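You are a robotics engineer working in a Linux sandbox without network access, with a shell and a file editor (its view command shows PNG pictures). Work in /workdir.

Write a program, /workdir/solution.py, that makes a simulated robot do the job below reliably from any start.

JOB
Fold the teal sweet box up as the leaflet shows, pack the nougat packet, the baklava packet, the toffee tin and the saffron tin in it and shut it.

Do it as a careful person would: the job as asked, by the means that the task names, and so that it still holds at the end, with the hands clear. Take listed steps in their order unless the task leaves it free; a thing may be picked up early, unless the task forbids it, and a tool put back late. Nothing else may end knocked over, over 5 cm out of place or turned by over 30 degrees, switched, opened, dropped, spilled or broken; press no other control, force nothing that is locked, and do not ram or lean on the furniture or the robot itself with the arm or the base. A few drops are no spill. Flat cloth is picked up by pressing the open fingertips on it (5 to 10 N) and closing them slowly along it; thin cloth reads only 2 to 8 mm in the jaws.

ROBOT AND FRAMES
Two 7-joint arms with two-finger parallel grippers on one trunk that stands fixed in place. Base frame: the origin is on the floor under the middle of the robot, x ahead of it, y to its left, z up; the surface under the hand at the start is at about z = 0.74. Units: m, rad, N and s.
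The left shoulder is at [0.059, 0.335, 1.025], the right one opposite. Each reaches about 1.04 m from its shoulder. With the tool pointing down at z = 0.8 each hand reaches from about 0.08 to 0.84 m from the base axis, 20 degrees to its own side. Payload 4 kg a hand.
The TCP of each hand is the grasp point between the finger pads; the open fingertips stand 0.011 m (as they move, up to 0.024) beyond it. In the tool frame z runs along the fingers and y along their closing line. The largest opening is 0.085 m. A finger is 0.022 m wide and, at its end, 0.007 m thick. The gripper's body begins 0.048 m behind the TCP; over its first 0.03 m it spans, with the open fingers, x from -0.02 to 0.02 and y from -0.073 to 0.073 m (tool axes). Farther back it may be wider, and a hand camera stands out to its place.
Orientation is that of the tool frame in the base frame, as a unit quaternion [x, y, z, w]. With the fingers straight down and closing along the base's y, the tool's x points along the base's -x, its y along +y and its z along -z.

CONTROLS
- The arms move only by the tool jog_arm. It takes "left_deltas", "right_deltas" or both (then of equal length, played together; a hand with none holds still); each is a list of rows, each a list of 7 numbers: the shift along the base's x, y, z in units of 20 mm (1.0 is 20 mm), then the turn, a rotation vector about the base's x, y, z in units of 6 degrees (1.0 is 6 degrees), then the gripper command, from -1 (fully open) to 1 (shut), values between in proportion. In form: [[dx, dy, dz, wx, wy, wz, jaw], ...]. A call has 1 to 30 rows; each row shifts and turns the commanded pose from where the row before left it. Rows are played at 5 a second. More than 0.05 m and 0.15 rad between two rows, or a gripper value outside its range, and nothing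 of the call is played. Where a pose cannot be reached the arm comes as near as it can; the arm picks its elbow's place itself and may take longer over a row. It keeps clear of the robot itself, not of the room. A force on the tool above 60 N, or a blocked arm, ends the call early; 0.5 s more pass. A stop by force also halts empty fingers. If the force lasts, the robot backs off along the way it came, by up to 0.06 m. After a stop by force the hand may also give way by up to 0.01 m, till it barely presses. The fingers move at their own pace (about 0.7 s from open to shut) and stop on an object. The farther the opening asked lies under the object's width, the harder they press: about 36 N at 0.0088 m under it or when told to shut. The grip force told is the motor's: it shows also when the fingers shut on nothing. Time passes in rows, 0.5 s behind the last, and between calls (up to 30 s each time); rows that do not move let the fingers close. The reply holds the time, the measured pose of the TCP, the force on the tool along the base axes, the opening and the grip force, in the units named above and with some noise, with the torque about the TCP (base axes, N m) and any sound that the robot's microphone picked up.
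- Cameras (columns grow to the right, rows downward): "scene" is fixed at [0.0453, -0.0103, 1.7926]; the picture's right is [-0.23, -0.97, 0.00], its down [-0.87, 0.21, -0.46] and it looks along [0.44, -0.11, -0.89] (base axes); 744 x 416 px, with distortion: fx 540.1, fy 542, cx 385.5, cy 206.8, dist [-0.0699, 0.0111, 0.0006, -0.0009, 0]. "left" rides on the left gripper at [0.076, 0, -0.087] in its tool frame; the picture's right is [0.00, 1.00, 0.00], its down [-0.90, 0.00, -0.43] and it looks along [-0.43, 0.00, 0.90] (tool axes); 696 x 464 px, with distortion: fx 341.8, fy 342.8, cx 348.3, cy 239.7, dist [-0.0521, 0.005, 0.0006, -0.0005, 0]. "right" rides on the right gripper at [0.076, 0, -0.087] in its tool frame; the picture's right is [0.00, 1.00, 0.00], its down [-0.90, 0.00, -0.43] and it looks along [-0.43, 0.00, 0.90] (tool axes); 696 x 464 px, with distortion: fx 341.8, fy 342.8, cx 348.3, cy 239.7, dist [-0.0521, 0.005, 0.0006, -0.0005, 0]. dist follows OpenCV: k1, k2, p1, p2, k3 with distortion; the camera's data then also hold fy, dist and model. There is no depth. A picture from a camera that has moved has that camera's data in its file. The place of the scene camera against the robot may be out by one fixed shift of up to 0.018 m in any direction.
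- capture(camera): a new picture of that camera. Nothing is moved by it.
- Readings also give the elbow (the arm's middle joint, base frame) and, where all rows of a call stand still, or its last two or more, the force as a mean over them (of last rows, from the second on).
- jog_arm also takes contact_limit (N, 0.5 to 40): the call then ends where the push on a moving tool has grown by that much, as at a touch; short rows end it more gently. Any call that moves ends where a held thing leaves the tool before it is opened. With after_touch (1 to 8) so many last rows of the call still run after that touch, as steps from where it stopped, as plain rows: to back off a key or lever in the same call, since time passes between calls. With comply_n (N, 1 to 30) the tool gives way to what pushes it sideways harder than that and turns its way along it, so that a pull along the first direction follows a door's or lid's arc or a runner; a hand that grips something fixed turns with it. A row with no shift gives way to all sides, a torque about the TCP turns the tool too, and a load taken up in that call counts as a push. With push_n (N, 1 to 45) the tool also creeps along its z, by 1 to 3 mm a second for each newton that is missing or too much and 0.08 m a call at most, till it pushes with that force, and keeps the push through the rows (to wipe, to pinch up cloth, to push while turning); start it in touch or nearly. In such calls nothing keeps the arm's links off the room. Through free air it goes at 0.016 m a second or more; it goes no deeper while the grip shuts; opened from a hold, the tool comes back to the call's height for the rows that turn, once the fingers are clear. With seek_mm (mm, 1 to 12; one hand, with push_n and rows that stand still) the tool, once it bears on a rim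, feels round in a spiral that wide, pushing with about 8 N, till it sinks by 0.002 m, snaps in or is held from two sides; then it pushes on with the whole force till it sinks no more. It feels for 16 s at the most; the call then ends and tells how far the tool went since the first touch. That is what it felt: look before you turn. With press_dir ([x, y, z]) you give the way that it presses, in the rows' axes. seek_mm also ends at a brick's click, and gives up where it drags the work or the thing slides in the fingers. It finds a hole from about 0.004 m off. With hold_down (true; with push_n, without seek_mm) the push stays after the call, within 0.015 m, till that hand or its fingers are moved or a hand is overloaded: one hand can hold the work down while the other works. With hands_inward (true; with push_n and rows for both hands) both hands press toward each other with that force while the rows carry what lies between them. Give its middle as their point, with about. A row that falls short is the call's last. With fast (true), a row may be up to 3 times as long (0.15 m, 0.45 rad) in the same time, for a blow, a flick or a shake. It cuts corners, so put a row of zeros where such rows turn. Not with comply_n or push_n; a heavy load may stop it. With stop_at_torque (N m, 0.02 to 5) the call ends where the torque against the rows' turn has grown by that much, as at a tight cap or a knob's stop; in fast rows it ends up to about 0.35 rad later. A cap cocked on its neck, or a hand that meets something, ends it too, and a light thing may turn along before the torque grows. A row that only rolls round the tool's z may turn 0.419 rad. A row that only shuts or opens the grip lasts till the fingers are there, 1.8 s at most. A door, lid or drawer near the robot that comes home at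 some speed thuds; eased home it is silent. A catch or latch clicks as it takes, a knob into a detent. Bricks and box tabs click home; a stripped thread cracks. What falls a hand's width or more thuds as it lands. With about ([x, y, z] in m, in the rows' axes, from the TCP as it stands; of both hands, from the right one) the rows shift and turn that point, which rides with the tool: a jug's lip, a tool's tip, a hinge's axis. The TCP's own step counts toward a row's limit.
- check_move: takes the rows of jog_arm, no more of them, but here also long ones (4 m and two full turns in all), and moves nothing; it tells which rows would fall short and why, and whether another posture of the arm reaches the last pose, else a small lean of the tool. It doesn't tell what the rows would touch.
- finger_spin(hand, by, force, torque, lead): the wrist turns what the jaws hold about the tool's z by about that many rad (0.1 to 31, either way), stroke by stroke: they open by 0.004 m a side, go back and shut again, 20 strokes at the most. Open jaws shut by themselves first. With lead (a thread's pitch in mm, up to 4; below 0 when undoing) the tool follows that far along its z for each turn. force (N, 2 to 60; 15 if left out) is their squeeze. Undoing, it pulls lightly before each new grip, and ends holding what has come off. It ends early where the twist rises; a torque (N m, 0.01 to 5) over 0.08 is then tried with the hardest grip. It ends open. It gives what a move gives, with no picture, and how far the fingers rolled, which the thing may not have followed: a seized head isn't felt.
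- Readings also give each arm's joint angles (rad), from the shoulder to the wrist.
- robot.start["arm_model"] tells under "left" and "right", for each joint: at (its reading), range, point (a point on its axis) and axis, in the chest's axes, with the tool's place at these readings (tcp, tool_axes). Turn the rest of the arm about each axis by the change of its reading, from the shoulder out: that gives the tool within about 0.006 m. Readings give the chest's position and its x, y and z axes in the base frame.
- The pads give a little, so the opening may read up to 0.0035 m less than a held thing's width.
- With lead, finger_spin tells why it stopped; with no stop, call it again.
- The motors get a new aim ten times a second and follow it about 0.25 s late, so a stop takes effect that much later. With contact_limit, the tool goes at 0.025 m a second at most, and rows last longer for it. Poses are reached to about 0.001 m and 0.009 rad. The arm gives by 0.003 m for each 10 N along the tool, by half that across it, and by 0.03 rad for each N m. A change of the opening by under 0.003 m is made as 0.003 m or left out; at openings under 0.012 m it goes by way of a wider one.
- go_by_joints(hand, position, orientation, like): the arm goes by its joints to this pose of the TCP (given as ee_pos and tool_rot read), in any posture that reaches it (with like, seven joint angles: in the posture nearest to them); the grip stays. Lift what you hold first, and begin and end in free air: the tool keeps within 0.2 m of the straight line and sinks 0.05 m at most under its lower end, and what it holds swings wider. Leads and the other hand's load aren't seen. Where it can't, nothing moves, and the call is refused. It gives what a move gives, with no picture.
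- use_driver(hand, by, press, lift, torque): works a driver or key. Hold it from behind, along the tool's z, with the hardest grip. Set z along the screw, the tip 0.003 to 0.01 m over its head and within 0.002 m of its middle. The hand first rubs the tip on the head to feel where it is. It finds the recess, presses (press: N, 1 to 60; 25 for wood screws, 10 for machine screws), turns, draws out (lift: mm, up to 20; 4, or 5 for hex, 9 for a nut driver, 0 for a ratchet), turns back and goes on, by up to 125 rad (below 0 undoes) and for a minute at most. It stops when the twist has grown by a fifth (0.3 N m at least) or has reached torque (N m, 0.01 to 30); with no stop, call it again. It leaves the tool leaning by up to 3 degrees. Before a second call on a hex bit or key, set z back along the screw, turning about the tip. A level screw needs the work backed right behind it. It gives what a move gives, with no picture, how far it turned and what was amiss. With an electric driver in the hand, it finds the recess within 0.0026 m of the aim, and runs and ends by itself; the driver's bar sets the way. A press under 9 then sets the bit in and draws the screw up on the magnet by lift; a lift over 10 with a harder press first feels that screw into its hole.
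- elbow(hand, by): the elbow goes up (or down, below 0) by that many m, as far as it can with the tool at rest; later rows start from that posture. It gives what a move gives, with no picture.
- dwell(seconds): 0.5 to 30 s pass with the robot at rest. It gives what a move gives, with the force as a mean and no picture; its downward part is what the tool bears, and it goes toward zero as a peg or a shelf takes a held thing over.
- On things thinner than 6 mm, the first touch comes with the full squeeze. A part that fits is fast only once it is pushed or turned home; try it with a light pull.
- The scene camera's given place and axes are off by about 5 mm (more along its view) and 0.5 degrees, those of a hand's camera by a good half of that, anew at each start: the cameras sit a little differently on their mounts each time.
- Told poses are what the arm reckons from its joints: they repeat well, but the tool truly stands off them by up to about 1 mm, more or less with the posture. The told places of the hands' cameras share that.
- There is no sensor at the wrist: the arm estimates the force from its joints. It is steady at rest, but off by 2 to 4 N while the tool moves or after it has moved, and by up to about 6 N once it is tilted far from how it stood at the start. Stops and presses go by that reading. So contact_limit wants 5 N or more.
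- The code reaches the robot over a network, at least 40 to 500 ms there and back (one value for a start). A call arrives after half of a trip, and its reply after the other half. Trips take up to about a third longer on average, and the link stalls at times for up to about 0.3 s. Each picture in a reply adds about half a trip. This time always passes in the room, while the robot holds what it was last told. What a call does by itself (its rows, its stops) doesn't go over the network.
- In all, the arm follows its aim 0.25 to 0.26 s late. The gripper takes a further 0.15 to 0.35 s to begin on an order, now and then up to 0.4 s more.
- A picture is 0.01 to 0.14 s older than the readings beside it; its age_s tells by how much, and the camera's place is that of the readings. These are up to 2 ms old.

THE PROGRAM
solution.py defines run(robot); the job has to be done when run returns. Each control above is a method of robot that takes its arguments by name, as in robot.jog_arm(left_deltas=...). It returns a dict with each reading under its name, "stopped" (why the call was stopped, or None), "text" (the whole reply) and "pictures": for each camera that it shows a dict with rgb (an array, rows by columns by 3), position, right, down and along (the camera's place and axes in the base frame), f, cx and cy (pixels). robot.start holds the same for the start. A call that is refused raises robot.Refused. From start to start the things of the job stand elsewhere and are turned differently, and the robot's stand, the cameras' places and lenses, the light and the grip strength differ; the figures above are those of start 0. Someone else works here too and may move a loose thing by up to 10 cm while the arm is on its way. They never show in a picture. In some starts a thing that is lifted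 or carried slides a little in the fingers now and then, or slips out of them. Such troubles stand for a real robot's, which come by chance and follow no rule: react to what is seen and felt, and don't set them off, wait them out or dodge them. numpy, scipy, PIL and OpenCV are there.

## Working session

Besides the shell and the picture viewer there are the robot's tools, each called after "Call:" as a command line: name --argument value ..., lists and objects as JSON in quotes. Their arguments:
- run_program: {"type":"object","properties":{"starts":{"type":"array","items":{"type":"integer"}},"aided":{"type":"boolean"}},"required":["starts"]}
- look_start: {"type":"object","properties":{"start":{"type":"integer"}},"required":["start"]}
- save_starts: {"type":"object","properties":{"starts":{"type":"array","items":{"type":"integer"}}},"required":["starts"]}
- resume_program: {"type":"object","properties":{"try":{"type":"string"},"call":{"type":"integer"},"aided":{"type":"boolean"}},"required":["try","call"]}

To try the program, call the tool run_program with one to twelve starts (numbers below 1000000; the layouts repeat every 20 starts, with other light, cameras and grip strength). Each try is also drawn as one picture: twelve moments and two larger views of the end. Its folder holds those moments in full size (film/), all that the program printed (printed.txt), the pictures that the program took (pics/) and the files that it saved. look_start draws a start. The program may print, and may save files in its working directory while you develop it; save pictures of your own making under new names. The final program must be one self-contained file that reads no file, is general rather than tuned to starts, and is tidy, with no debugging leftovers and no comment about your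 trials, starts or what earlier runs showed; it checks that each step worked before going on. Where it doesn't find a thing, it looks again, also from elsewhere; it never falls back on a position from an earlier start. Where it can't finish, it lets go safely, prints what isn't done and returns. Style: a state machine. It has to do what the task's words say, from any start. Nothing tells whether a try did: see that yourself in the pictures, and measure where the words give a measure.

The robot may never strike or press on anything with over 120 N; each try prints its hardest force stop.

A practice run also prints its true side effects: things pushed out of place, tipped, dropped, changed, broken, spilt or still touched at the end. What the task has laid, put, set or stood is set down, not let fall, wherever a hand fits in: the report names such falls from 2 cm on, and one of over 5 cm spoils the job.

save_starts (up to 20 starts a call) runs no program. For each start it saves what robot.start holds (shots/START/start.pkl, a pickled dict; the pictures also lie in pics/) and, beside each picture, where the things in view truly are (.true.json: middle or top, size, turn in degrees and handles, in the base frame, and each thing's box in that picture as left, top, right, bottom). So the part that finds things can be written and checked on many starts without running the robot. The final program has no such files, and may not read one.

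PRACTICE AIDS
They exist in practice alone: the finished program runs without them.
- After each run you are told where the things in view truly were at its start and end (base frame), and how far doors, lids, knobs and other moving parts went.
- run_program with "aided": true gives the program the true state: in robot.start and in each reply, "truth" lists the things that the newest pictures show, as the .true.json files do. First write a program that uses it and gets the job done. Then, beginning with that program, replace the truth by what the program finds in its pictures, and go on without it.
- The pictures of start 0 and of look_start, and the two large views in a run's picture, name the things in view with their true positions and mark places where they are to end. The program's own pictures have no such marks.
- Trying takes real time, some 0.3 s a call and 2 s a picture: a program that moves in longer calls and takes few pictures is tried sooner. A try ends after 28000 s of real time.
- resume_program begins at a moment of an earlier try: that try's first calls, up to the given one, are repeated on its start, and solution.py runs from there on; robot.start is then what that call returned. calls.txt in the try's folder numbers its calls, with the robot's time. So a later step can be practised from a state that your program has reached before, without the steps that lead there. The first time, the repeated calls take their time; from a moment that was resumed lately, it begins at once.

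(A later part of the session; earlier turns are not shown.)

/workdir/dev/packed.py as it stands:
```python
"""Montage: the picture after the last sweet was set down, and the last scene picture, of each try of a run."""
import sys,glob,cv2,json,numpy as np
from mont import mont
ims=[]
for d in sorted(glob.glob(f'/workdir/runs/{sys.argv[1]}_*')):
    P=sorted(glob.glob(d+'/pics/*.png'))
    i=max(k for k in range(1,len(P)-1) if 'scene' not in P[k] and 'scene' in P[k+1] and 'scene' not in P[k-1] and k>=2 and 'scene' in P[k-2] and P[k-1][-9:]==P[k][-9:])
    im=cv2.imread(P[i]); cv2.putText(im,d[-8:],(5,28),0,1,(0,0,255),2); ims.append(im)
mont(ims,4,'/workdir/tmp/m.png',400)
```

View /workdir/tmp/m.png

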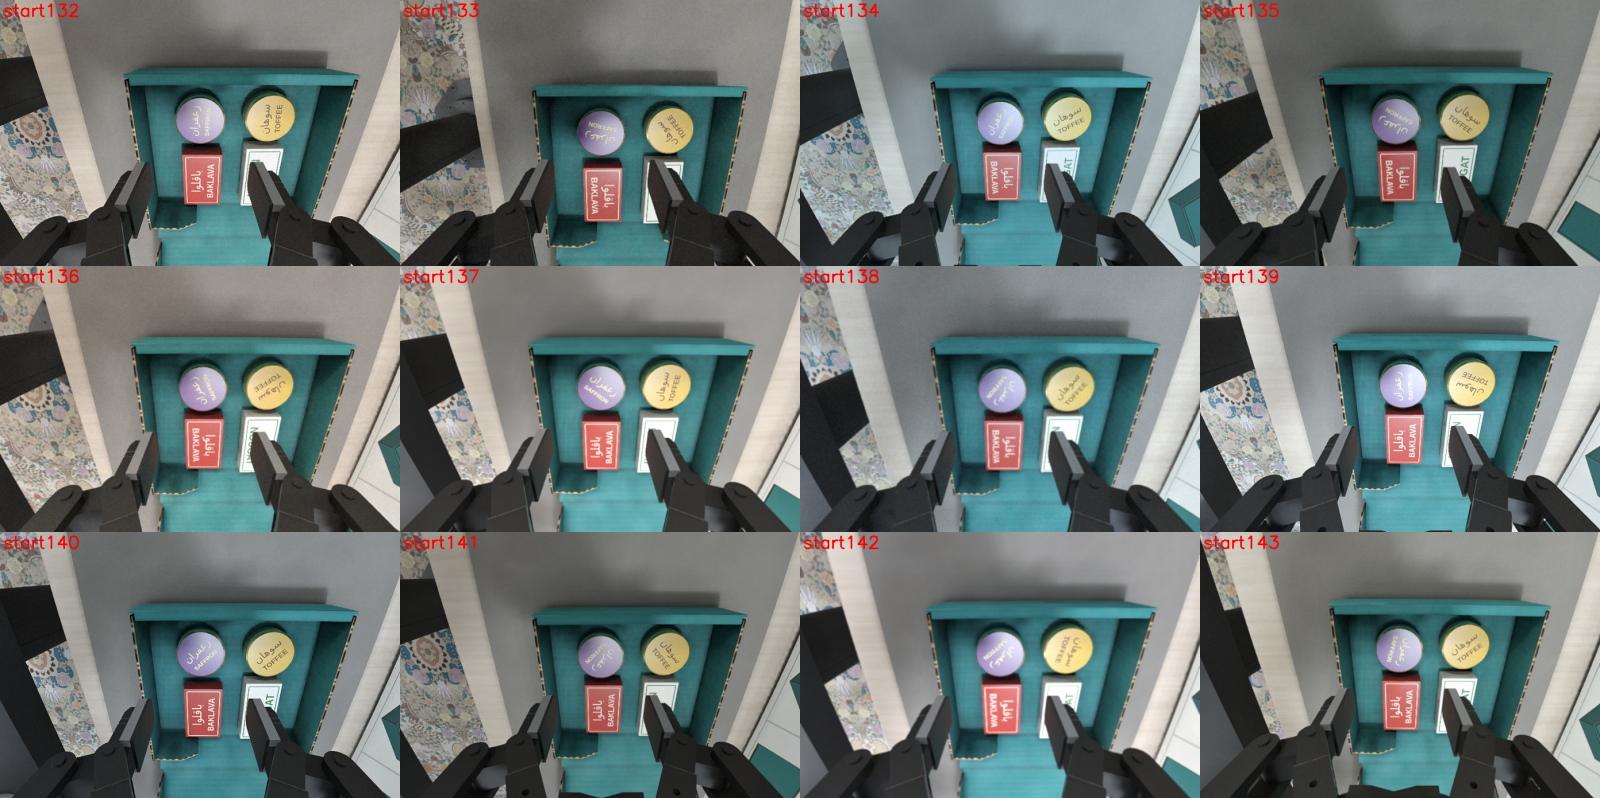

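View /workdir/runs/062_start132/film.png

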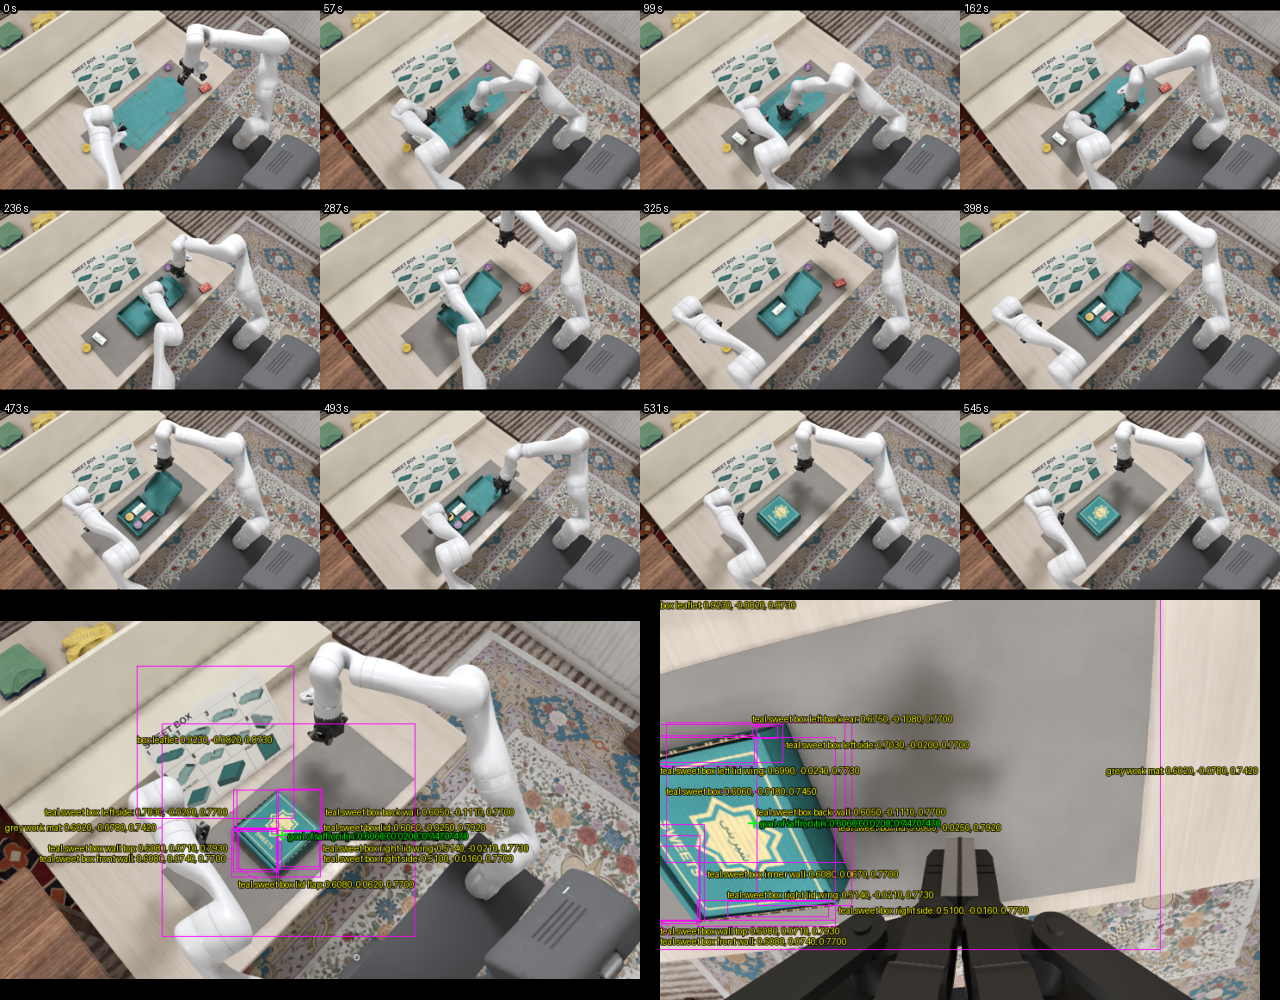

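Call:
run_program --starts '[144,165,166,147,148,169,170,151]'

```text
start 144: the program ran to its end; ended at 544 s after 348 calls; force stops 0; side effects: none; picture: runs/063_start144/film.png
truly, at the start (base frame, m): teal sweet box middle [0.447, 0.043, 0.745], turned 180.0 degrees; nougat packet middle [0.382, 0.39, 0.753], turned -159.0 degrees; teal sweet box inside top [0.447, 0.041, 0.747], turned 180.0 degrees; baklava packet middle [0.491, -0.435, 0.752], turned 58.0 degrees; toffee tin middle [0.503, 0.393, 0.752], turned -148.0 degrees; saffron tin middle [0.401, -0.362, 0.753], turned 63.0 degrees; teal sweet box inner wall middle [0.448, 0.213, 0.745], turned to 0.0 degrees (shut 90.0, open 0.0); teal sweet box wall top middle [0.448, 0.186, 0.745], turned to -0.0 degrees (shut 90.0, open 0.0); teal sweet box front wall middle [0.448, 0.159, 0.745], turned to -0.0 degrees (shut 90.0, open 0.0); teal sweet box left front ear middle [0.569, 0.16, 0.745], turned to -0.0 degrees (shut 90.0, open 0.0); teal sweet box lid middle [0.446, -0.183, 0.745], turned to 0.0 degrees (shut 90.0, open 0.0); teal sweet box left lid wing middle [0.557, -0.187, 0.745], turned to 0.0 degrees (shut 90.0, open 0.0); teal sweet box lid flap middle [0.446, -0.289, 0.745], turned to 0.0 degrees (shut 90.0, open 0.0); teal sweet box right front ear middle [0.327, 0.161, 0.745], turned to -0.0 degrees (shut 90.0, open 0.0); teal sweet box back wall middle [0.447, -0.073, 0.745], turned to -0.0 degrees (shut 90.0, open 0.0); teal sweet box left back ear middle [0.567, -0.073, 0.745], turned to 0.0 degrees (shut 90.0, open 0.0)
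truly, at the end (base frame, m): teal sweet box middle [0.449, 0.041, 0.745], turned 179.0 degrees; teal sweet box wall top middle [0.45, 0.13, 0.793], turned to 91.5 degrees (shut 90.0, open 0.0); teal sweet box front wall middle [0.45, 0.133, 0.77], turned to 89.4 degrees (shut 90.0, open 0.0); teal sweet box inner wall middle [0.449, 0.126, 0.77], turned to 87.6 degrees (shut 90.0, open 0.0); teal sweet box lid flap middle [0.449, 0.121, 0.769], turned to 85.7 degrees (shut 90.0, open 0.0); teal sweet box back wall middle [0.448, -0.052, 0.77], turned to 87.5 degrees (shut 90.0, open 0.0); teal sweet box left back ear middle [0.517, -0.048, 0.77], turned to 89.4 degrees (shut 90.0, open 0.0); teal sweet box lid middle [0.449, 0.034, 0.791], turned to 94.0 degrees (shut 90.0, open 0.0); teal sweet box left side middle [0.545, 0.04, 0.77], turned to 89.4 degrees (shut 90.0, open 0.0); teal sweet box left lid wing middle [0.541, 0.036, 0.772], turned to 87.8 degrees (shut 90.0, open 0.0); grey work mat middle [0.447, -0.017, 0.742], turned -90.0 degrees; teal sweet box right lid wing middle [0.356, 0.038, 0.772], turned to 87.8 degrees (shut 90.0, open 0.0); teal sweet box right side middle [0.352, 0.042, 0.77], turned to 89.4 degrees (shut 90.0, open 0.0); box leaflet middle [0.743, -0.041, 0.873], turned -93.0 degrees
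truly, parts that move: teal sweet box inner wall turns from 90 (shut) to 0 (open) degrees: 0 at the start, -1.1 to 110.5 on the way, 87.6 at the end; teal sweet box wall top turns from 90 (shut) to 0 (open) degrees: -0 at the start, -0 to 116 on the way, 91.5 at the end; teal sweet box front wall turns from 90 (shut) to 0 (open) degrees: -0 at the start, -0 to 90.6 on the way, 89.4 at the end; teal sweet box left front ear turns from 90 (shut) to 0 (open) degrees: -0 at the start, -0 to 165.3 on the way, 89.6 at the end; teal sweet box lid turns from 90 (shut) to 0 (open) degrees: 0 at the start, -1.1 to 94 on the way, 94 at the end; teal sweet box left lid wing turns from 90 (shut) to 0 (open) degrees: 0 at the start, 0 to 87.8 on the way, 87.8 at the end; teal sweet box lid flap turns from 90 (shut) to 0 (open) degrees: 0 at the start, 0 to 100 on the way, 85.7 at the end; teal sweet box right front ear turns from 90 (shut) to 0 (open) degrees: -0 at the start, -0 to 172 on the way, 89.6 at the end
Setback in locking the inner wall: the tabs didn't click
The box is folded, packed and shut.

start 165: the program ran to its end; ended at 506 s after 296 calls; force stops 0; side effects: none; picture: runs/063_start165/film.png
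truly, at the start (base frame, m): teal sweet box middle [0.649, 0.129, 0.745], turned 177.0 degrees; nougat packet middle [0.604, 0.546, 0.75], turned 36.0 degrees; teal sweet box inside top [0.649, 0.128, 0.747], turned 177.0 degrees; baklava packet middle [0.611, -0.377, 0.75], turned 9.0 degrees; toffee tin middle [0.731, 0.431, 0.753], turned 42.0 degrees; saffron tin middle [0.658, -0.282, 0.753], turned -64.0 degrees; teal sweet box right lid wing middle [0.528, -0.095, 0.745], turned to 0.0 degrees (shut 90.0, open 0.0); teal sweet box lid flap middle [0.634, -0.203, 0.745], turned to 0.0 degrees (shut 90.0, open 0.0); teal sweet box lid middle [0.639, -0.097, 0.745], turned to 0.0 degrees (shut 90.0, open 0.0); teal sweet box right back ear middle [0.523, 0.02, 0.745], turned to 0.0 degrees (shut 90.0, open 0.0); teal sweet box back wall middle [0.644, 0.014, 0.745], turned to -0.0 degrees (shut 90.0, open 0.0); teal sweet box right front ear middle [0.533, 0.252, 0.745], turned to -0.0 degrees (shut 90.0, open 0.0); teal sweet box left lid wing middle [0.749, -0.105, 0.745], turned to 0.0 degrees (shut 90.0, open 0.0); teal sweet box inner wall middle [0.656, 0.299, 0.745], turned to 0.0 degrees (shut 90.0, open 0.0); teal sweet box wall top middle [0.655, 0.272, 0.745], turned to -0.0 degrees (shut 90.0, open 0.0); teal sweet box front wall middle [0.654, 0.245, 0.745], turned to -0.0 degrees (shut 90.0, open 0.0)
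truly, at the end (base frame, m): teal sweet box middle [0.653, 0.129, 0.745], turned 177.0 degrees; teal sweet box inside top [0.653, 0.127, 0.747], turned 177.0 degrees; teal sweet box wall top middle [0.658, 0.217, 0.793], turned to 92.0 degrees (shut 90.0, open 0.0); teal sweet box front wall middle [0.658, 0.22, 0.77], turned to 89.4 degrees (shut 90.0, open 0.0); teal sweet box inner wall middle [0.657, 0.213, 0.77], turned to 87.1 degrees (shut 90.0, open 0.0); teal sweet box lid flap middle [0.657, 0.209, 0.77], turned to 85.9 degrees (shut 90.0, open 0.0); teal sweet box back wall middle [0.649, 0.036, 0.77], turned to 87.4 degrees (shut 90.0, open 0.0); teal sweet box left back ear middle [0.719, 0.037, 0.77], turned to 89.4 degrees (shut 90.0, open 0.0); teal sweet box lid middle [0.653, 0.122, 0.792], turned to 93.8 degrees (shut 90.0, open 0.0); teal sweet box left side middle [0.75, 0.124, 0.77], turned to 89.4 degrees (shut 90.0, open 0.0); teal sweet box left lid wing middle [0.746, 0.12, 0.773], turned to 87.8 degrees (shut 90.0, open 0.0); grey work mat middle [0.646, 0.07, 0.742], turned -93.0 degrees; teal sweet box right lid wing middle [0.56, 0.129, 0.773], turned to 87.8 degrees (shut 90.0, open 0.0); teal sweet box right side middle [0.557, 0.133, 0.77], turned to 89.4 degrees (shut 90.0, open 0.0); box leaflet middle [0.956, 0.076, 0.873], turned -90.0 degrees
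truly, parts that move: teal sweet box right lid wing turns from 90 (shut) to 0 (open) degrees: 0 at the start, 0 to 89.8 on the way, 87.8 at the end; teal sweet box lid flap turns from 90 (shut) to 0 (open) degrees: 0 at the start, 0 to 103.4 on the way, 85.9 at the end; teal sweet box lid turns from 90 (shut) to 0 (open) degrees: 0 at the start, -1.7 to 93.8 on the way, 93.8 at the end; teal sweet box right back ear turns from 90 (shut) to 0 (open) degrees: 0 at the start, 0 to 172 on the way, 89.4 at the end; teal sweet box back wall turns from 90 (shut) to 0 (open) degrees: -0 at the start, -0.9 to 90.5 on the way, 87.4 at the end; teal sweet box right front ear turns from 90 (shut) to 0 (open) degrees: -0 at the start, -0 to 172 on the way, 89.6 at the end; teal sweet box left lid wing turns from 90 (shut) to 0 (open) degrees: 0 at the start, 0 to 87.8 on the way, 87.8 at the end; teal sweet box inner wall turns from 90 (shut) to 0 (open) degrees: 0 at the start, -4.3 to 109.9 on the way, 87.1 at the end
The box is folded, packed and shut.

start 166: the program ran to its end; ended at 717 s after 394 calls; force stops 0; side effects: none; picture: runs/063_start166/film.png
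truly, at the start (base frame, m): teal sweet box middle [0.462, 0.139, 0.745], turned 179.0 degrees; nougat packet middle [0.449, 0.523, 0.75], turned 88.0 degrees; teal sweet box inside top [0.462, 0.137, 0.747], turned 179.0 degrees; baklava packet middle [0.594, -0.228, 0.754], turned -132.0 degrees; toffee tin middle [0.306, 0.348, 0.753], turned -168.0 degrees; saffron tin middle [0.296, -0.258, 0.753], turned -161.0 degrees; teal sweet box inner wall middle [0.465, 0.309, 0.745], turned to 0.0 degrees (shut 90.0, open 0.0); teal sweet box left front ear middle [0.585, 0.254, 0.745], turned to -0.0 degrees (shut 90.0, open 0.0); teal sweet box wall top middle [0.465, 0.282, 0.745], turned to -0.0 degrees (shut 90.0, open 0.0); teal sweet box right lid wing middle [0.347, -0.088, 0.745], turned to 0.0 degrees (shut 90.0, open 0.0); teal sweet box front wall middle [0.464, 0.255, 0.745], turned to -0.0 degrees (shut 90.0, open 0.0); teal sweet box right back ear middle [0.34, 0.026, 0.745], turned to 0.0 degrees (shut 90.0, open 0.0); teal sweet box lid middle [0.458, -0.087, 0.745], turned to 0.0 degrees (shut 90.0, open 0.0); teal sweet box back wall middle [0.46, 0.023, 0.745], turned to -0.0 degrees (shut 90.0, open 0.0); grey work mat middle [0.461, 0.079, 0.742], turned -91.0 degrees; teal sweet box lid flap middle [0.456, -0.193, 0.745], turned to 0.0 degrees (shut 90.0, open 0.0)
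truly, at the end (base frame, m): teal sweet box middle [0.464, 0.14, 0.745], turned 178.0 degrees; teal sweet box inside top [0.464, 0.138, 0.747], turned 178.0 degrees; teal sweet box wall top middle [0.467, 0.228, 0.793], turned to 92.8 degrees (shut 90.0, open 0.0); teal sweet box front wall middle [0.467, 0.231, 0.77], turned to 89.4 degrees (shut 90.0, open 0.0); teal sweet box inner wall middle [0.467, 0.224, 0.77], turned to 86.4 degrees (shut 90.0, open 0.0); teal sweet box lid flap middle [0.467, 0.22, 0.77], turned to 85.9 degrees (shut 90.0, open 0.0); teal sweet box back wall middle [0.46, 0.047, 0.77], turned to 87.4 degrees (shut 90.0, open 0.0); teal sweet box left back ear middle [0.53, 0.049, 0.77], turned to 89.4 degrees (shut 90.0, open 0.0); teal sweet box lid middle [0.464, 0.133, 0.792], turned to 93.8 degrees (shut 90.0, open 0.0); teal sweet box left side middle [0.56, 0.136, 0.77], turned to 89.5 degrees (shut 90.0, open 0.0); teal sweet box left lid wing middle [0.556, 0.132, 0.773], turned to 87.8 degrees (shut 90.0, open 0.0); grey work mat middle [0.461, 0.08, 0.742], turned -91.0 degrees; teal sweet box right lid wing middle [0.371, 0.139, 0.773], turned to 87.8 degrees (shut 90.0, open 0.0); teal sweet box right side middle [0.367, 0.143, 0.77], turned to 89.5 degrees (shut 90.0, open 0.0); box leaflet middle [0.769, 0.047, 0.873], turned -86.0 degrees
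truly, parts that move: teal sweet box inner wall turns from 90 (shut) to 0 (open) degrees: 0 at the start, -2.2 to 110.1 on the way, 86.4 at the end; teal sweet box left front ear turns from 90 (shut) to 0 (open) degrees: -0 at the start, -0 to 164.2 on the way, 89.6 at the end; teal sweet box wall top turns from 90 (shut) to 0 (open) degrees: -0 at the start, -0 to 117 on the way, 92.8 at the end; teal sweet box right lid wing turns from 90 (shut) to 0 (open) degrees: 0 at the start, 0 to 89.9 on the way, 87.8 at the end; teal sweet box front wall turns from 90 (shut) to 0 (open) degrees: -0 at the start, -0 to 90.5 on the way, 89.4 at the end; teal sweet box right back ear turns from 90 (shut) to 0 (open) degrees: 0 at the start, 0 to 172 on the way, 89.4 at the end; teal sweet box lid turns from 90 (shut) to 0 (open) degrees: 0 at the start, -4.4 to 93.8 on the way, 93.8 at the end; teal sweet box back wall turns from 90 (shut) to 0 (open) degrees: -0 at the start, -0 to 90.5 on the way, 87.4 at the end
Setback in packing the sweets: the toffee tin isn't seen in the box
Setback in packing the sweets: the toffee tin isn't seen in the box
Setback in packing the sweets: the toffee tin isn't seen in the box
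Setback in packing the sweets: the toffee tin isn't seen in the box
The box is folded, packed and shut.

start 147: the program ran to its end; ended at 466 s after 313 calls; force stops 0; side effects: none; picture: runs/063_start147/film.png
truly, at the start (base frame, m): teal sweet box middle [0.656, 0.044, 0.745], turned 179.0 degrees; nougat packet middle [0.564, 0.391, 0.753], turned -37.0 degrees; teal sweet box inside top [0.656, 0.042, 0.747], turned 179.0 degrees; baklava packet middle [0.486, -0.383, 0.754], turned 114.0 degrees; toffee tin middle [0.724, 0.28, 0.753], turned -132.0 degrees; saffron tin middle [0.571, -0.39, 0.753], turned -74.0 degrees; teal sweet box inner wall middle [0.658, 0.214, 0.745], turned to 0.0 degrees (shut 90.0, open 0.0); teal sweet box right front ear middle [0.537, 0.163, 0.745], turned to -0.0 degrees (shut 90.0, open 0.0); teal sweet box wall top middle [0.658, 0.187, 0.745], turned to -0.0 degrees (shut 90.0, open 0.0); teal sweet box front wall middle [0.658, 0.16, 0.745], turned to -0.0 degrees (shut 90.0, open 0.0); teal sweet box right lid wing middle [0.543, -0.184, 0.745], turned to 0.0 degrees (shut 90.0, open 0.0); teal sweet box right back ear middle [0.535, -0.07, 0.745], turned to 0.0 degrees (shut 90.0, open 0.0); teal sweet box right side middle [0.536, 0.045, 0.745], turned to 0.0 degrees (shut 90.0, open 0.0); teal sweet box left front ear middle [0.778, 0.16, 0.745], turned to -0.0 degrees (shut 90.0, open 0.0); teal sweet box lid middle [0.654, -0.182, 0.745], turned to 0.0 degrees (shut 90.0, open 0.0); teal sweet box back wall middle [0.655, -0.072, 0.745], turned to -0.0 degrees (shut 90.0, open 0.0)
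truly, at the end (base frame, m): teal sweet box middle [0.658, 0.043, 0.745], turned 179.0 degrees; teal sweet box inside top [0.658, 0.041, 0.747], turned 179.0 degrees; teal sweet box wall top middle [0.659, 0.131, 0.793], turned to 91.5 degrees (shut 90.0, open 0.0); teal sweet box front wall middle [0.659, 0.135, 0.77], turned to 89.4 degrees (shut 90.0, open 0.0); teal sweet box inner wall middle [0.659, 0.128, 0.77], turned to 87.7 degrees (shut 90.0, open 0.0); teal sweet box lid flap middle [0.659, 0.123, 0.771], turned to 86.1 degrees (shut 90.0, open 0.0); teal sweet box back wall middle [0.657, -0.05, 0.77], turned to 87.4 degrees (shut 90.0, open 0.0); teal sweet box left back ear middle [0.727, -0.046, 0.77], turned to 89.4 degrees (shut 90.0, open 0.0); teal sweet box lid middle [0.658, 0.036, 0.792], turned to 93.6 degrees (shut 90.0, open 0.0); teal sweet box left side middle [0.755, 0.042, 0.77], turned to 89.4 degrees (shut 90.0, open 0.0); teal sweet box left lid wing middle [0.751, 0.038, 0.773], turned to 87.7 degrees (shut 90.0, open 0.0); grey work mat middle [0.656, -0.016, 0.742], turned -91.0 degrees; teal sweet box right lid wing middle [0.565, 0.04, 0.773], turned to 87.7 degrees (shut 90.0, open 0.0); teal sweet box right side middle [0.561, 0.044, 0.77], turned to 89.4 degrees (shut 90.0, open 0.0); box leaflet middle [0.963, -0.033, 0.873], turned -91.0 degrees
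truly, parts that move: teal sweet box inner wall turns from 90 (shut) to 0 (open) degrees: 0 at the start, -0.3 to 109.8 on the way, 87.7 at the end; teal sweet box right front ear turns from 90 (shut) to 0 (open) degrees: -0 at the start, -0 to 171.3 on the way, 89.6 at the end; teal sweet box wall top turns from 90 (shut) to 0 (open) degrees: -0 at the start, -0 to 110.3 on the way, 91.5 at the end; teal sweet box front wall turns from 90 (shut) to 0 (open) degrees: -0 at the start, -0 to 90.6 on the way, 89.4 at the end; teal sweet box right lid wing turns from 90 (shut) to 0 (open) degrees: 0 at the start, 0 to 89.9 on the way, 87.7 at the end; teal sweet box right back ear turns from 90 (shut) to 0 (open) degrees: 0 at the start, 0 to 172 on the way, 89.4 at the end; teal sweet box right side turns from 90 (shut) to 0 (open) degrees: 0 at the start, 0 to 90.3 on the way, 89.4 at the end; teal sweet box left front ear turns from 90 (shut) to 0 (open) degrees: -0 at the start, -0 to 165.9 on the way, 89.6 at the end
Setback in packing the sweets: stopped in row 15 (left hand): the held thing left the tool; the commanded pose is now the measured one
The box is folded, packed and shut.

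start 148: the program ran to its end; ended at 598 s after 344 calls; force stops 0; side effects: none; picture: runs/063_start148/film.png
truly, at the start (base frame, m): teal sweet box middle [0.565, -0.034, 0.745], turned -180.0 degrees; nougat packet middle [0.458, 0.372, 0.75], turned -128.0 degrees; teal sweet box inside top [0.565, -0.035, 0.747], turned -180.0 degrees; baklava packet middle [0.681, -0.492, 0.753], turned -10.0 degrees; toffee tin middle [0.676, 0.264, 0.753], turned -12.0 degrees; saffron tin middle [0.577, -0.496, 0.752], turned 167.0 degrees; teal sweet box right lid wing middle [0.455, -0.264, 0.745], turned to 0.0 degrees (shut 90.0, open 0.0); teal sweet box inner wall middle [0.564, 0.136, 0.745], turned to 0.0 degrees (shut 90.0, open 0.0); teal sweet box lid middle [0.566, -0.26, 0.745], turned to 0.0 degrees (shut 90.0, open 0.0); teal sweet box wall top middle [0.564, 0.109, 0.745], turned to -0.0 degrees (shut 90.0, open 0.0); teal sweet box right back ear middle [0.445, -0.149, 0.745], turned to 0.0 degrees (shut 90.0, open 0.0); teal sweet box front wall middle [0.565, 0.082, 0.745], turned to -0.0 degrees (shut 90.0, open 0.0); teal sweet box back wall middle [0.565, -0.15, 0.745], turned to -0.0 degrees (shut 90.0, open 0.0); teal sweet box right front ear middle [0.444, 0.083, 0.745], turned to -0.0 degrees (shut 90.0, open 0.0); teal sweet box lid flap middle [0.566, -0.366, 0.745], turned to 0.0 degrees (shut 90.0, open 0.0); grey work mat middle [0.565, -0.093, 0.742], turned -90.0 degrees
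truly, at the end (base frame, m): teal sweet box middle [0.565, -0.035, 0.745], turned -180.0 degrees; teal sweet box inside top [0.565, -0.037, 0.747], turned -180.0 degrees; teal sweet box wall top middle [0.564, 0.054, 0.793], turned to 90.6 degrees (shut 90.0, open 0.0); teal sweet box front wall middle [0.564, 0.057, 0.77], turned to 89.4 degrees (shut 90.0, open 0.0); teal sweet box inner wall middle [0.564, 0.05, 0.77], turned to 88.5 degrees (shut 90.0, open 0.0); teal sweet box lid flap middle [0.564, 0.045, 0.77], turned to 85.8 degrees (shut 90.0, open 0.0); teal sweet box back wall middle [0.565, -0.128, 0.77], turned to 87.4 degrees (shut 90.0, open 0.0); teal sweet box left back ear middle [0.635, -0.123, 0.77], turned to 89.5 degrees (shut 90.0, open 0.0); teal sweet box lid middle [0.565, -0.042, 0.792], turned to 93.8 degrees (shut 90.0, open 0.0); teal sweet box left side middle [0.661, -0.035, 0.77], turned to 89.4 degrees (shut 90.0, open 0.0); teal sweet box left lid wing middle [0.657, -0.039, 0.773], turned to 87.8 degrees (shut 90.0, open 0.0); grey work mat middle [0.565, -0.094, 0.742], turned -90.0 degrees; teal sweet box right lid wing middle [0.472, -0.04, 0.773], turned to 87.8 degrees (shut 90.0, open 0.0); teal sweet box right side middle [0.468, -0.035, 0.77], turned to 89.4 degrees (shut 90.0, open 0.0); box leaflet middle [0.863, -0.064, 0.873], turned -93.0 degrees
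truly, parts that move: teal sweet box right lid wing turns from 90 (shut) to 0 (open) degrees: 0 at the start, 0 to 90.6 on the way, 87.8 at the end; teal sweet box inner wall turns from 90 (shut) to 0 (open) degrees: 0 at the start, 0 to 120.5 on the way, 88.5 at the end; teal sweet box lid turns from 90 (shut) to 0 (open) degrees: 0 at the start, -8.6 to 93.8 on the way, 93.8 at the end; teal sweet box wall top turns from 90 (shut) to 0 (open) degrees: -0 at the start, -0 to 91.7 on the way, 90.6 at the end; teal sweet box right back ear turns from 90 (shut) to 0 (open) degrees: 0 at the start, 0 to 172 on the way, 89.4 at the end; teal sweet box front wall turns from 90 (shut) to 0 (open) degrees: -0 at the start, -0 to 91.3 on the way, 89.4 at the end; teal sweet box back wall turns from 90 (shut) to 0 (open) degrees: -0 at the start, -0.6 to 90.5 on the way, 87.4 at the end; teal sweet box right front ear turns from 90 (shut) to 0 (open) degrees: -0 at the start, -0 to 172 on the way, 89.6 at the end
Setback in closing the lid and tucking its flap in: the lid sprang open
Setback in closing the lid and tucking its flap in: the lid has sunk back on the mat
The box is folded, packed and shut.

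start 169: the program ran to its end; ended at 613 s after 313 calls; force stops 0; side effects: none; picture: runs/063_start169/film.png
truly, at the start (base frame, m): teal sweet box middle [0.493, 0.194, 0.745], turned -177.0 degrees; nougat packet middle [0.433, 0.478, 0.754], turned -38.0 degrees; teal sweet box inside top [0.494, 0.192, 0.747], turned -177.0 degrees; baklava packet middle [0.39, -0.247, 0.754], turned -143.0 degrees; toffee tin middle [0.608, 0.481, 0.753], turned 85.0 degrees; saffron tin middle [0.585, -0.336, 0.749], turned -106.0 degrees; teal sweet box lid flap middle [0.509, -0.138, 0.745], turned to 0.0 degrees (shut 90.0, open 0.0); teal sweet box lid middle [0.504, -0.032, 0.745], turned to 0.0 degrees (shut 90.0, open 0.0); teal sweet box left lid wing middle [0.615, -0.03, 0.745], turned to 0.0 degrees (shut 90.0, open 0.0); teal sweet box right lid wing middle [0.394, -0.041, 0.745], turned to 0.0 degrees (shut 90.0, open 0.0); teal sweet box back wall middle [0.499, 0.078, 0.745], turned to -0.0 degrees (shut 90.0, open 0.0); teal sweet box left back ear middle [0.619, 0.084, 0.745], turned to 0.0 degrees (shut 90.0, open 0.0); teal sweet box inner wall middle [0.485, 0.363, 0.745], turned to 0.0 degrees (shut 90.0, open 0.0); teal sweet box wall top middle [0.487, 0.337, 0.745], turned to -0.0 degrees (shut 90.0, open 0.0); teal sweet box front wall middle [0.488, 0.309, 0.745], turned to -0.0 degrees (shut 90.0, open 0.0); teal sweet box right back ear middle [0.379, 0.073, 0.745], turned to 0.0 degrees (shut 90.0, open 0.0)
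truly, at the end (base frame, m): teal sweet box middle [0.494, 0.195, 0.745], turned -177.0 degrees; teal sweet box wall top middle [0.49, 0.283, 0.793], turned to 92.2 degrees (shut 90.0, open 0.0); teal sweet box front wall middle [0.489, 0.287, 0.77], turned to 89.4 degrees (shut 90.0, open 0.0); teal sweet box inner wall middle [0.49, 0.28, 0.77], turned to 87.0 degrees (shut 90.0, open 0.0); teal sweet box lid flap middle [0.49, 0.275, 0.77], turned to 85.7 degrees (shut 90.0, open 0.0); teal sweet box back wall middle [0.498, 0.102, 0.77], turned to 87.4 degrees (shut 90.0, open 0.0); teal sweet box left back ear middle [0.568, 0.11, 0.77], turned to 89.4 degrees (shut 90.0, open 0.0); teal sweet box lid middle [0.494, 0.188, 0.791], turned to 93.9 degrees (shut 90.0, open 0.0); grey work mat middle [0.496, 0.134, 0.742], turned -87.0 degrees; teal sweet box left side middle [0.59, 0.2, 0.77], turned to 89.4 degrees (shut 90.0, open 0.0); teal sweet box left lid wing middle [0.587, 0.195, 0.773], turned to 87.8 degrees (shut 90.0, open 0.0); teal sweet box right lid wing middle [0.401, 0.186, 0.773], turned to 87.8 degrees (shut 90.0, open 0.0); teal sweet box right side middle [0.397, 0.19, 0.77], turned to 89.4 degrees (shut 90.0, open 0.0); box leaflet middle [0.823, 0.122, 0.873], turned -93.0 degrees
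truly, parts that move: teal sweet box lid flap turns from 90 (shut) to 0 (open) degrees: 0 at the start, 0 to 101.4 on the way, 85.7 at the end; teal sweet box lid turns from 90 (shut) to 0 (open) degrees: 0 at the start, -3.3 to 93.9 on the way, 93.9 at the end; teal sweet box left lid wing turns from 90 (shut) to 0 (open) degrees: 0 at the start, 0 to 87.8 on the way, 87.8 at the end; teal sweet box right lid wing turns from 90 (shut) to 0 (open) degrees: 0 at the start, 0 to 89.8 on the way, 87.8 at the end; teal sweet box back wall turns from 90 (shut) to 0 (open) degrees: -0 at the start, -0.1 to 90.5 on the way, 87.4 at the end; teal sweet box left back ear turns from 90 (shut) to 0 (open) degrees: 0 at the start, 0 to 172 on the way, 89.4 at the end; teal sweet box inner wall turns from 90 (shut) to 0 (open) degrees: 0 at the start, -1.6 to 109.7 on the way, 87 at the end; teal sweet box wall top turns from 90 (shut) to 0 (open) degrees: -0 at the start, -0 to 115 on the way, 92.2 at the end
Setback in packing the sweets: stopped in row 6 (left hand): the held thing left the tool; the commanded pose is now the measured one
The box is folded, packed and shut.

start 170: the program ran to its end; ended at 518 s after 339 calls; force stops 0; side effects: none; picture: runs/063_start170/film.png
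truly, at the start (base frame, m): teal sweet box middle [0.586, 0.065, 0.745], turned 180.0 degrees; nougat packet middle [0.724, 0.292, 0.754], turned 70.0 degrees; teal sweet box inside top [0.586, 0.063, 0.747], turned 180.0 degrees; baklava packet middle [0.45, -0.348, 0.754], turned -30.0 degrees; toffee tin middle [0.534, 0.408, 0.752], turned -78.0 degrees; saffron tin middle [0.719, -0.307, 0.753], turned -47.0 degrees; teal sweet box right lid wing middle [0.475, -0.164, 0.745], turned to 0.0 degrees (shut 90.0, open 0.0); teal sweet box lid middle [0.585, -0.161, 0.745], turned to 0.0 degrees (shut 90.0, open 0.0); teal sweet box lid flap middle [0.585, -0.268, 0.745], turned to 0.0 degrees (shut 90.0, open 0.0); teal sweet box inner wall middle [0.587, 0.235, 0.745], turned to 0.0 degrees (shut 90.0, open 0.0); teal sweet box right back ear middle [0.465, -0.05, 0.745], turned to 0.0 degrees (shut 90.0, open 0.0); teal sweet box wall top middle [0.587, 0.208, 0.745], turned to -0.0 degrees (shut 90.0, open 0.0); teal sweet box back wall middle [0.586, -0.051, 0.745], turned to -0.0 degrees (shut 90.0, open 0.0); teal sweet box front wall middle [0.587, 0.181, 0.745], turned to -0.0 degrees (shut 90.0, open 0.0); teal sweet box right front ear middle [0.466, 0.183, 0.745], turned to -0.0 degrees (shut 90.0, open 0.0); teal sweet box left lid wing middle [0.696, -0.165, 0.745], turned to 0.0 degrees (shut 90.0, open 0.0)
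truly, at the end (base frame, m): teal sweet box middle [0.586, 0.065, 0.745], turned 180.0 degrees; teal sweet box inside top [0.586, 0.063, 0.747], turned 180.0 degrees; teal sweet box wall top middle [0.586, 0.154, 0.793], turned to 92.7 degrees (shut 90.0, open 0.0); teal sweet box front wall middle [0.586, 0.157, 0.77], turned to 89.4 degrees (shut 90.0, open 0.0); teal sweet box inner wall middle [0.586, 0.15, 0.77], turned to 86.5 degrees (shut 90.0, open 0.0); teal sweet box lid flap middle [0.586, 0.145, 0.77], turned to 85.8 degrees (shut 90.0, open 0.0); teal sweet box back wall middle [0.586, -0.028, 0.77], turned to 87.4 degrees (shut 90.0, open 0.0); teal sweet box left back ear middle [0.656, -0.024, 0.77], turned to 89.4 degrees (shut 90.0, open 0.0); teal sweet box lid middle [0.586, 0.058, 0.791], turned to 93.9 degrees (shut 90.0, open 0.0); teal sweet box left side middle [0.683, 0.065, 0.77], turned to 89.4 degrees (shut 90.0, open 0.0); teal sweet box left lid wing middle [0.679, 0.06, 0.773], turned to 87.8 degrees (shut 90.0, open 0.0); grey work mat middle [0.586, 0.005, 0.742], turned -90.0 degrees; teal sweet box right lid wing middle [0.493, 0.061, 0.773], turned to 87.8 degrees (shut 90.0, open 0.0); teal sweet box right side middle [0.489, 0.066, 0.77], turned to 89.5 degrees (shut 90.0, open 0.0); box leaflet middle [0.903, 0.023, 0.873], turned -95.0 degrees
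truly, parts that move: teal sweet box right lid wing turns from 90 (shut) to 0 (open) degrees: 0 at the start, 0 to 90.3 on the way, 87.8 at the end; teal sweet box lid turns from 90 (shut) to 0 (open) degrees: 0 at the start, -0.9 to 93.9 on the way, 93.9 at the end; teal sweet box lid flap turns from 90 (shut) to 0 (open) degrees: 0 at the start, 0 to 100.8 on the way, 85.8 at the end; teal sweet box inner wall turns from 90 (shut) to 0 (open) degrees: 0 at the start, -2.2 to 109.8 on the way, 86.5 at the end; teal sweet box right back ear turns from 90 (shut) to 0 (open) degrees: 0 at the start, 0 to 172 on the way, 89.4 at the end; teal sweet box wall top turns from 90 (shut) to 0 (open) degrees: -0 at the start, -0 to 117.8 on the way, 92.7 at the end; teal sweet box back wall turns from 90 (shut) to 0 (open) degrees: -0 at the start, -0.1 to 90.5 on the way, 87.4 at the end; teal sweet box front wall turns from 90 (shut) to 0 (open) degrees: -0 at the start, -0 to 90.6 on the way, 89.4 at the end
Setback in packing the sweets: stopped in row 9 (right hand): the held thing left the tool; the commanded pose is now the measured one
Setback in packing the sweets: stopped in row 11 (right hand): the held thing left the tool; the commanded pose is now the measured one
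The box is folded, packed and shut.

start 151: the program ran to its end; ended at 511 s after 298 calls; force stops 0; side effects: none; picture: runs/063_start151/film.png
truly, at the start (base frame, m): teal sweet box middle [0.561, 0.018, 0.745], turned 179.0 degrees; nougat packet middle [0.39, 0.239, 0.754], turned 97.0 degrees; teal sweet box inside top [0.561, 0.017, 0.747], turned 179.0 degrees; baklava packet middle [0.397, -0.344, 0.754], turned -140.0 degrees; toffee tin middle [0.631, 0.359, 0.752], turned 131.0 degrees; saffron tin middle [0.579, -0.454, 0.752], turned 153.0 degrees; teal sweet box wall top middle [0.563, 0.161, 0.745], turned to -0.0 degrees (shut 90.0, open 0.0); teal sweet box inner wall middle [0.563, 0.188, 0.745], turned to 0.0 degrees (shut 90.0, open 0.0); teal sweet box front wall middle [0.562, 0.134, 0.745], turned to -0.0 degrees (shut 90.0, open 0.0); teal sweet box right front ear middle [0.442, 0.137, 0.745], turned to -0.0 degrees (shut 90.0, open 0.0); teal sweet box right side middle [0.44, 0.02, 0.745], turned to 0.0 degrees (shut 90.0, open 0.0); teal sweet box left front ear middle [0.683, 0.134, 0.745], turned to -0.0 degrees (shut 90.0, open 0.0); teal sweet box right lid wing middle [0.447, -0.21, 0.745], turned to 0.0 degrees (shut 90.0, open 0.0); teal sweet box lid middle [0.558, -0.208, 0.745], turned to 0.0 degrees (shut 90.0, open 0.0); teal sweet box lid flap middle [0.556, -0.314, 0.745], turned to 0.0 degrees (shut 90.0, open 0.0); grey work mat middle [0.56, -0.041, 0.742], turned -91.0 degrees
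truly, at the end (base frame, m): teal sweet box middle [0.564, 0.018, 0.745], turned 179.0 degrees; teal sweet box inside top [0.564, 0.016, 0.747], turned 179.0 degrees; teal sweet box wall top middle [0.565, 0.107, 0.793], turned to 91.4 degrees (shut 90.0, open 0.0); teal sweet box front wall middle [0.565, 0.11, 0.77], turned to 89.4 degrees (shut 90.0, open 0.0); teal sweet box inner wall middle [0.565, 0.103, 0.77], turned to 87.7 degrees (shut 90.0, open 0.0); teal sweet box lid flap middle [0.565, 0.098, 0.771], turned to 86.0 degrees (shut 90.0, open 0.0); teal sweet box back wall middle [0.563, -0.075, 0.77], turned to 87.4 degrees (shut 90.0, open 0.0); teal sweet box left back ear middle [0.633, -0.071, 0.77], turned to 89.4 degrees (shut 90.0, open 0.0); teal sweet box lid middle [0.564, 0.011, 0.792], turned to 93.7 degrees (shut 90.0, open 0.0); grey work mat middle [0.56, -0.042, 0.742], turned -91.0 degrees; teal sweet box left side middle [0.661, 0.017, 0.77], turned to 89.4 degrees (shut 90.0, open 0.0); teal sweet box left lid wing middle [0.657, 0.013, 0.773], turned to 87.7 degrees (shut 90.0, open 0.0); teal sweet box right lid wing middle [0.471, 0.015, 0.773], turned to 87.7 degrees (shut 90.0, open 0.0); teal sweet box right side middle [0.467, 0.019, 0.77], turned to 89.4 degrees (shut 90.0, open 0.0); box leaflet middle [0.87, -0.026, 0.873], turned -91.0 degrees
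truly, parts that move: teal sweet box wall top turns from 90 (shut) to 0 (open) degrees: -0 at the start, -0 to 92.6 on the way, 91.4 at the end; teal sweet box inner wall turns from 90 (shut) to 0 (open) degrees: 0 at the start, 0 to 120.3 on the way, 87.7 at the end; teal sweet box front wall turns from 90 (shut) to 0 (open) degrees: -0 at the start, -0 to 91.5 on the way, 89.4 at the end; teal sweet box right front ear turns from 90 (shut) to 0 (open) degrees: -0 at the start, -0 to 171.9 on the way, 89.6 at the end; teal sweet box right side turns from 90 (shut) to 0 (open) degrees: 0 at the start, 0 to 89.6 on the way, 89.4 at the end; teal sweet box left front ear turns from 90 (shut) to 0 (open) degrees: -0 at the start, -0 to 164.7 on the way, 89.6 at the end; teal sweet box right lid wing turns from 90 (shut) to 0 (open) degrees: 0 at the start, 0 to 90.2 on the way, 87.7 at the end; teal sweet box lid turns from 90 (shut) to 0 (open) degrees: 0 at the start, -1 to 93.7 on the way, 93.7 at the end
The box is folded, packed and shut.
```

```bash
cd /workdir/dev; python3 packed.py 063; cp /workdir/tmp/m.png /workdir/tmp/m063.png; ls /workdir/runs/063_start166/; ls /workdir/runs/063_start166/pics/*.png | xargs -n1 basename | tail -105 | tr '\n' ' '; cat mont.py
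```

```text
calls.txt
film
film.png
pics
printed.txt
solution.py
178_scene.png 179_left.png 180_right.png 184_scene.png 185_left.png 186_right.png 190_scene.png 191_left.png 192_right.png 196_scene.png 197_left.png 198_right.png 202_scene.png 203_left.png 204_right.png 206_scene.png 207_left.png 208_right.png 210_left.png 212_left.png 220_scene.png 221_left.png 225_left.png 227_scene.png 228_left.png 229_right.png 231_right.png 233_right.png 244_scene.png 245_right.png 249_right.png 251_scene.png 252_left.png 253_right.png 255_left.png 257_left.png 264_scene.png 265_left.png 269_left.png 271_scene.png 272_left.png 273_right.png 275_scene.png 276_left.png 277_right.png 279_left.png 281_left.png 287_scene.png 288_left.png 292_left.png 294_scene.png 295_left.png 296_right.png 298_scene.png 299_left.png 300_right.png 302_left.png 304_scene.png 305_left.png 313_scene.png 314_left.png 318_left.png 320_scene.png 321_left.png 322_right.png 324_scene.png 325_left.png 326_right.png 328_left.png 330_scene.png 331_left.png 339_scene.png 340_left.png 344_left.png 346_scene.png 347_left.png 348_right.png 350_scene.png 351_left.png 352_right.png 354_right.png 356_right.png 366_scene.png 367_right.png 371_right.png 373_scene.png 374_left.png 375_right.png 377_left.png 379_left.png 385_scene.png 386_left.png 390_left.png 392_scene.png 393_left.png 394_right.png 404_scene.png 405_left.png 406_right.png 408_scene.png 409_left.png 410_right.png 414_scene.png 415_left.png 416_right.png import sys, cv2, numpy as np
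def mont(ims, cols, out, w=None):
    w = w or max(i.shape[1] for i in ims)
    ims = [cv2.resize(i, (w, int(i.shape[0]*w/i.shape[1])), interpolation=cv2.INTER_AREA if w<i.shape[1] else cv2.INTER_CUBIC) for i in ims]
    h = max(i.shape[0] for i in ims)
    ims = [np.pad(i, ((0,h-i.shape[0]),(0,0),(0,0))) for i in ims]
    while len(ims)%cols: ims.append(ims[0]*0)
    cv2.imwrite(out, np.vstack([np.hstack(ims[i:i+cols]) for i in range(0,len(ims),cols)]))
if __name__=='__main__':
    cols, w = int(sys.argv[1]), int(sys.argv[2])
    ims=[]
    for p in sys.argv[3:]:
        i=cv2.imread(p); cv2.putText(i,'/'.join(p.split('/')[-3::2]),(5,18),0,0.55,(0,0,255),2); ims.append(i)
    mont(ims, cols, '/workdir/tmp/m.png', w)
```

View /workdir/tmp/m063.png

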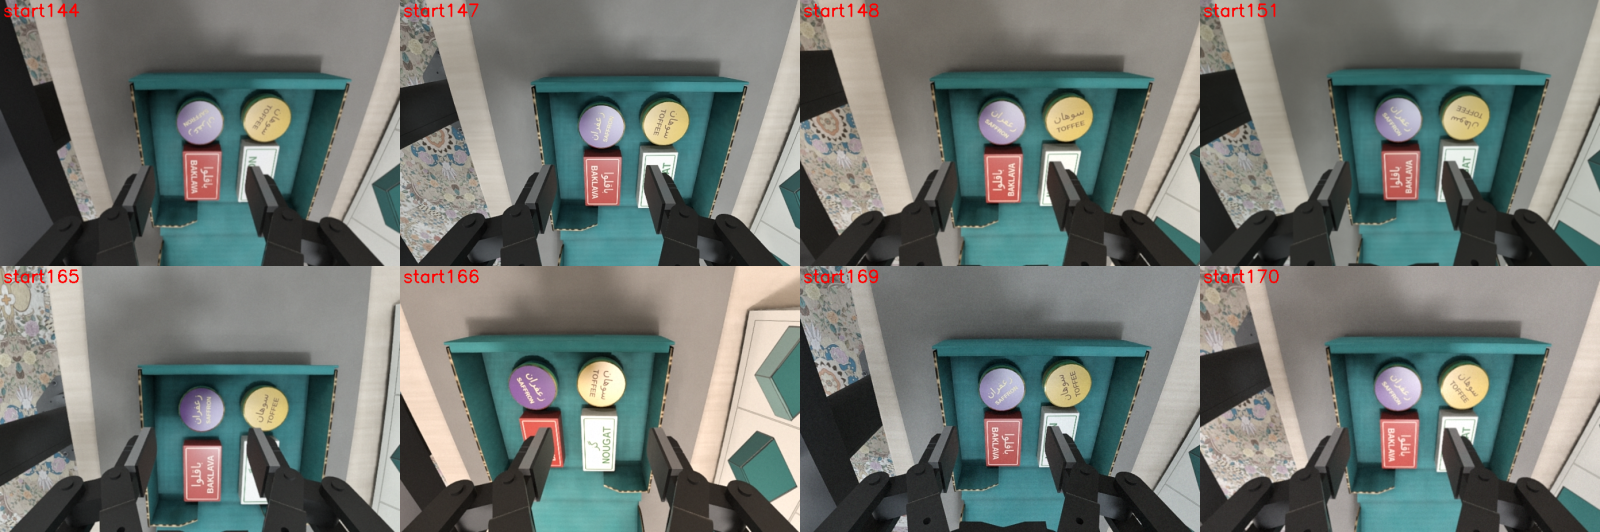

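```bash
cd /workdir/dev; P=/workdir/runs/063_start166/pics; python3 mont.py 3 420 $P/269_left.png $P/279_left.png $P/302_left.png $P/344_left.png $P/390_left.png $P/275_scene.png; cat $P/269_left.json | head -40 | tr -d '\n ' | cut -c1-700; echo; sed -n 266,272p /workdir/runs/063_start166/calls.txt | cut -c1-200
```

```text
{"position":[0.5043,0.2575,0.9652],"right":[0.9993,-0.0361,0.0034],"down":[-0.0341,-0.9033,0.4277],"along":[-0.0125,-0.4275,-0.9039],"f":341.8,"cx":348.3,"cy":239.7,"fy":342.8,"dist":[-0.0521,0.005,0.0006,-0.0005,0],"model":"radial","age_s":0.019}

266 469.6 s capture
267 471.2 s jog_arm
268 474.8 s jog_arm
269 477.7 s jog_arm
270 478.1 s capture
271 480.9 s jog_arm
272 481.2 s capture
```

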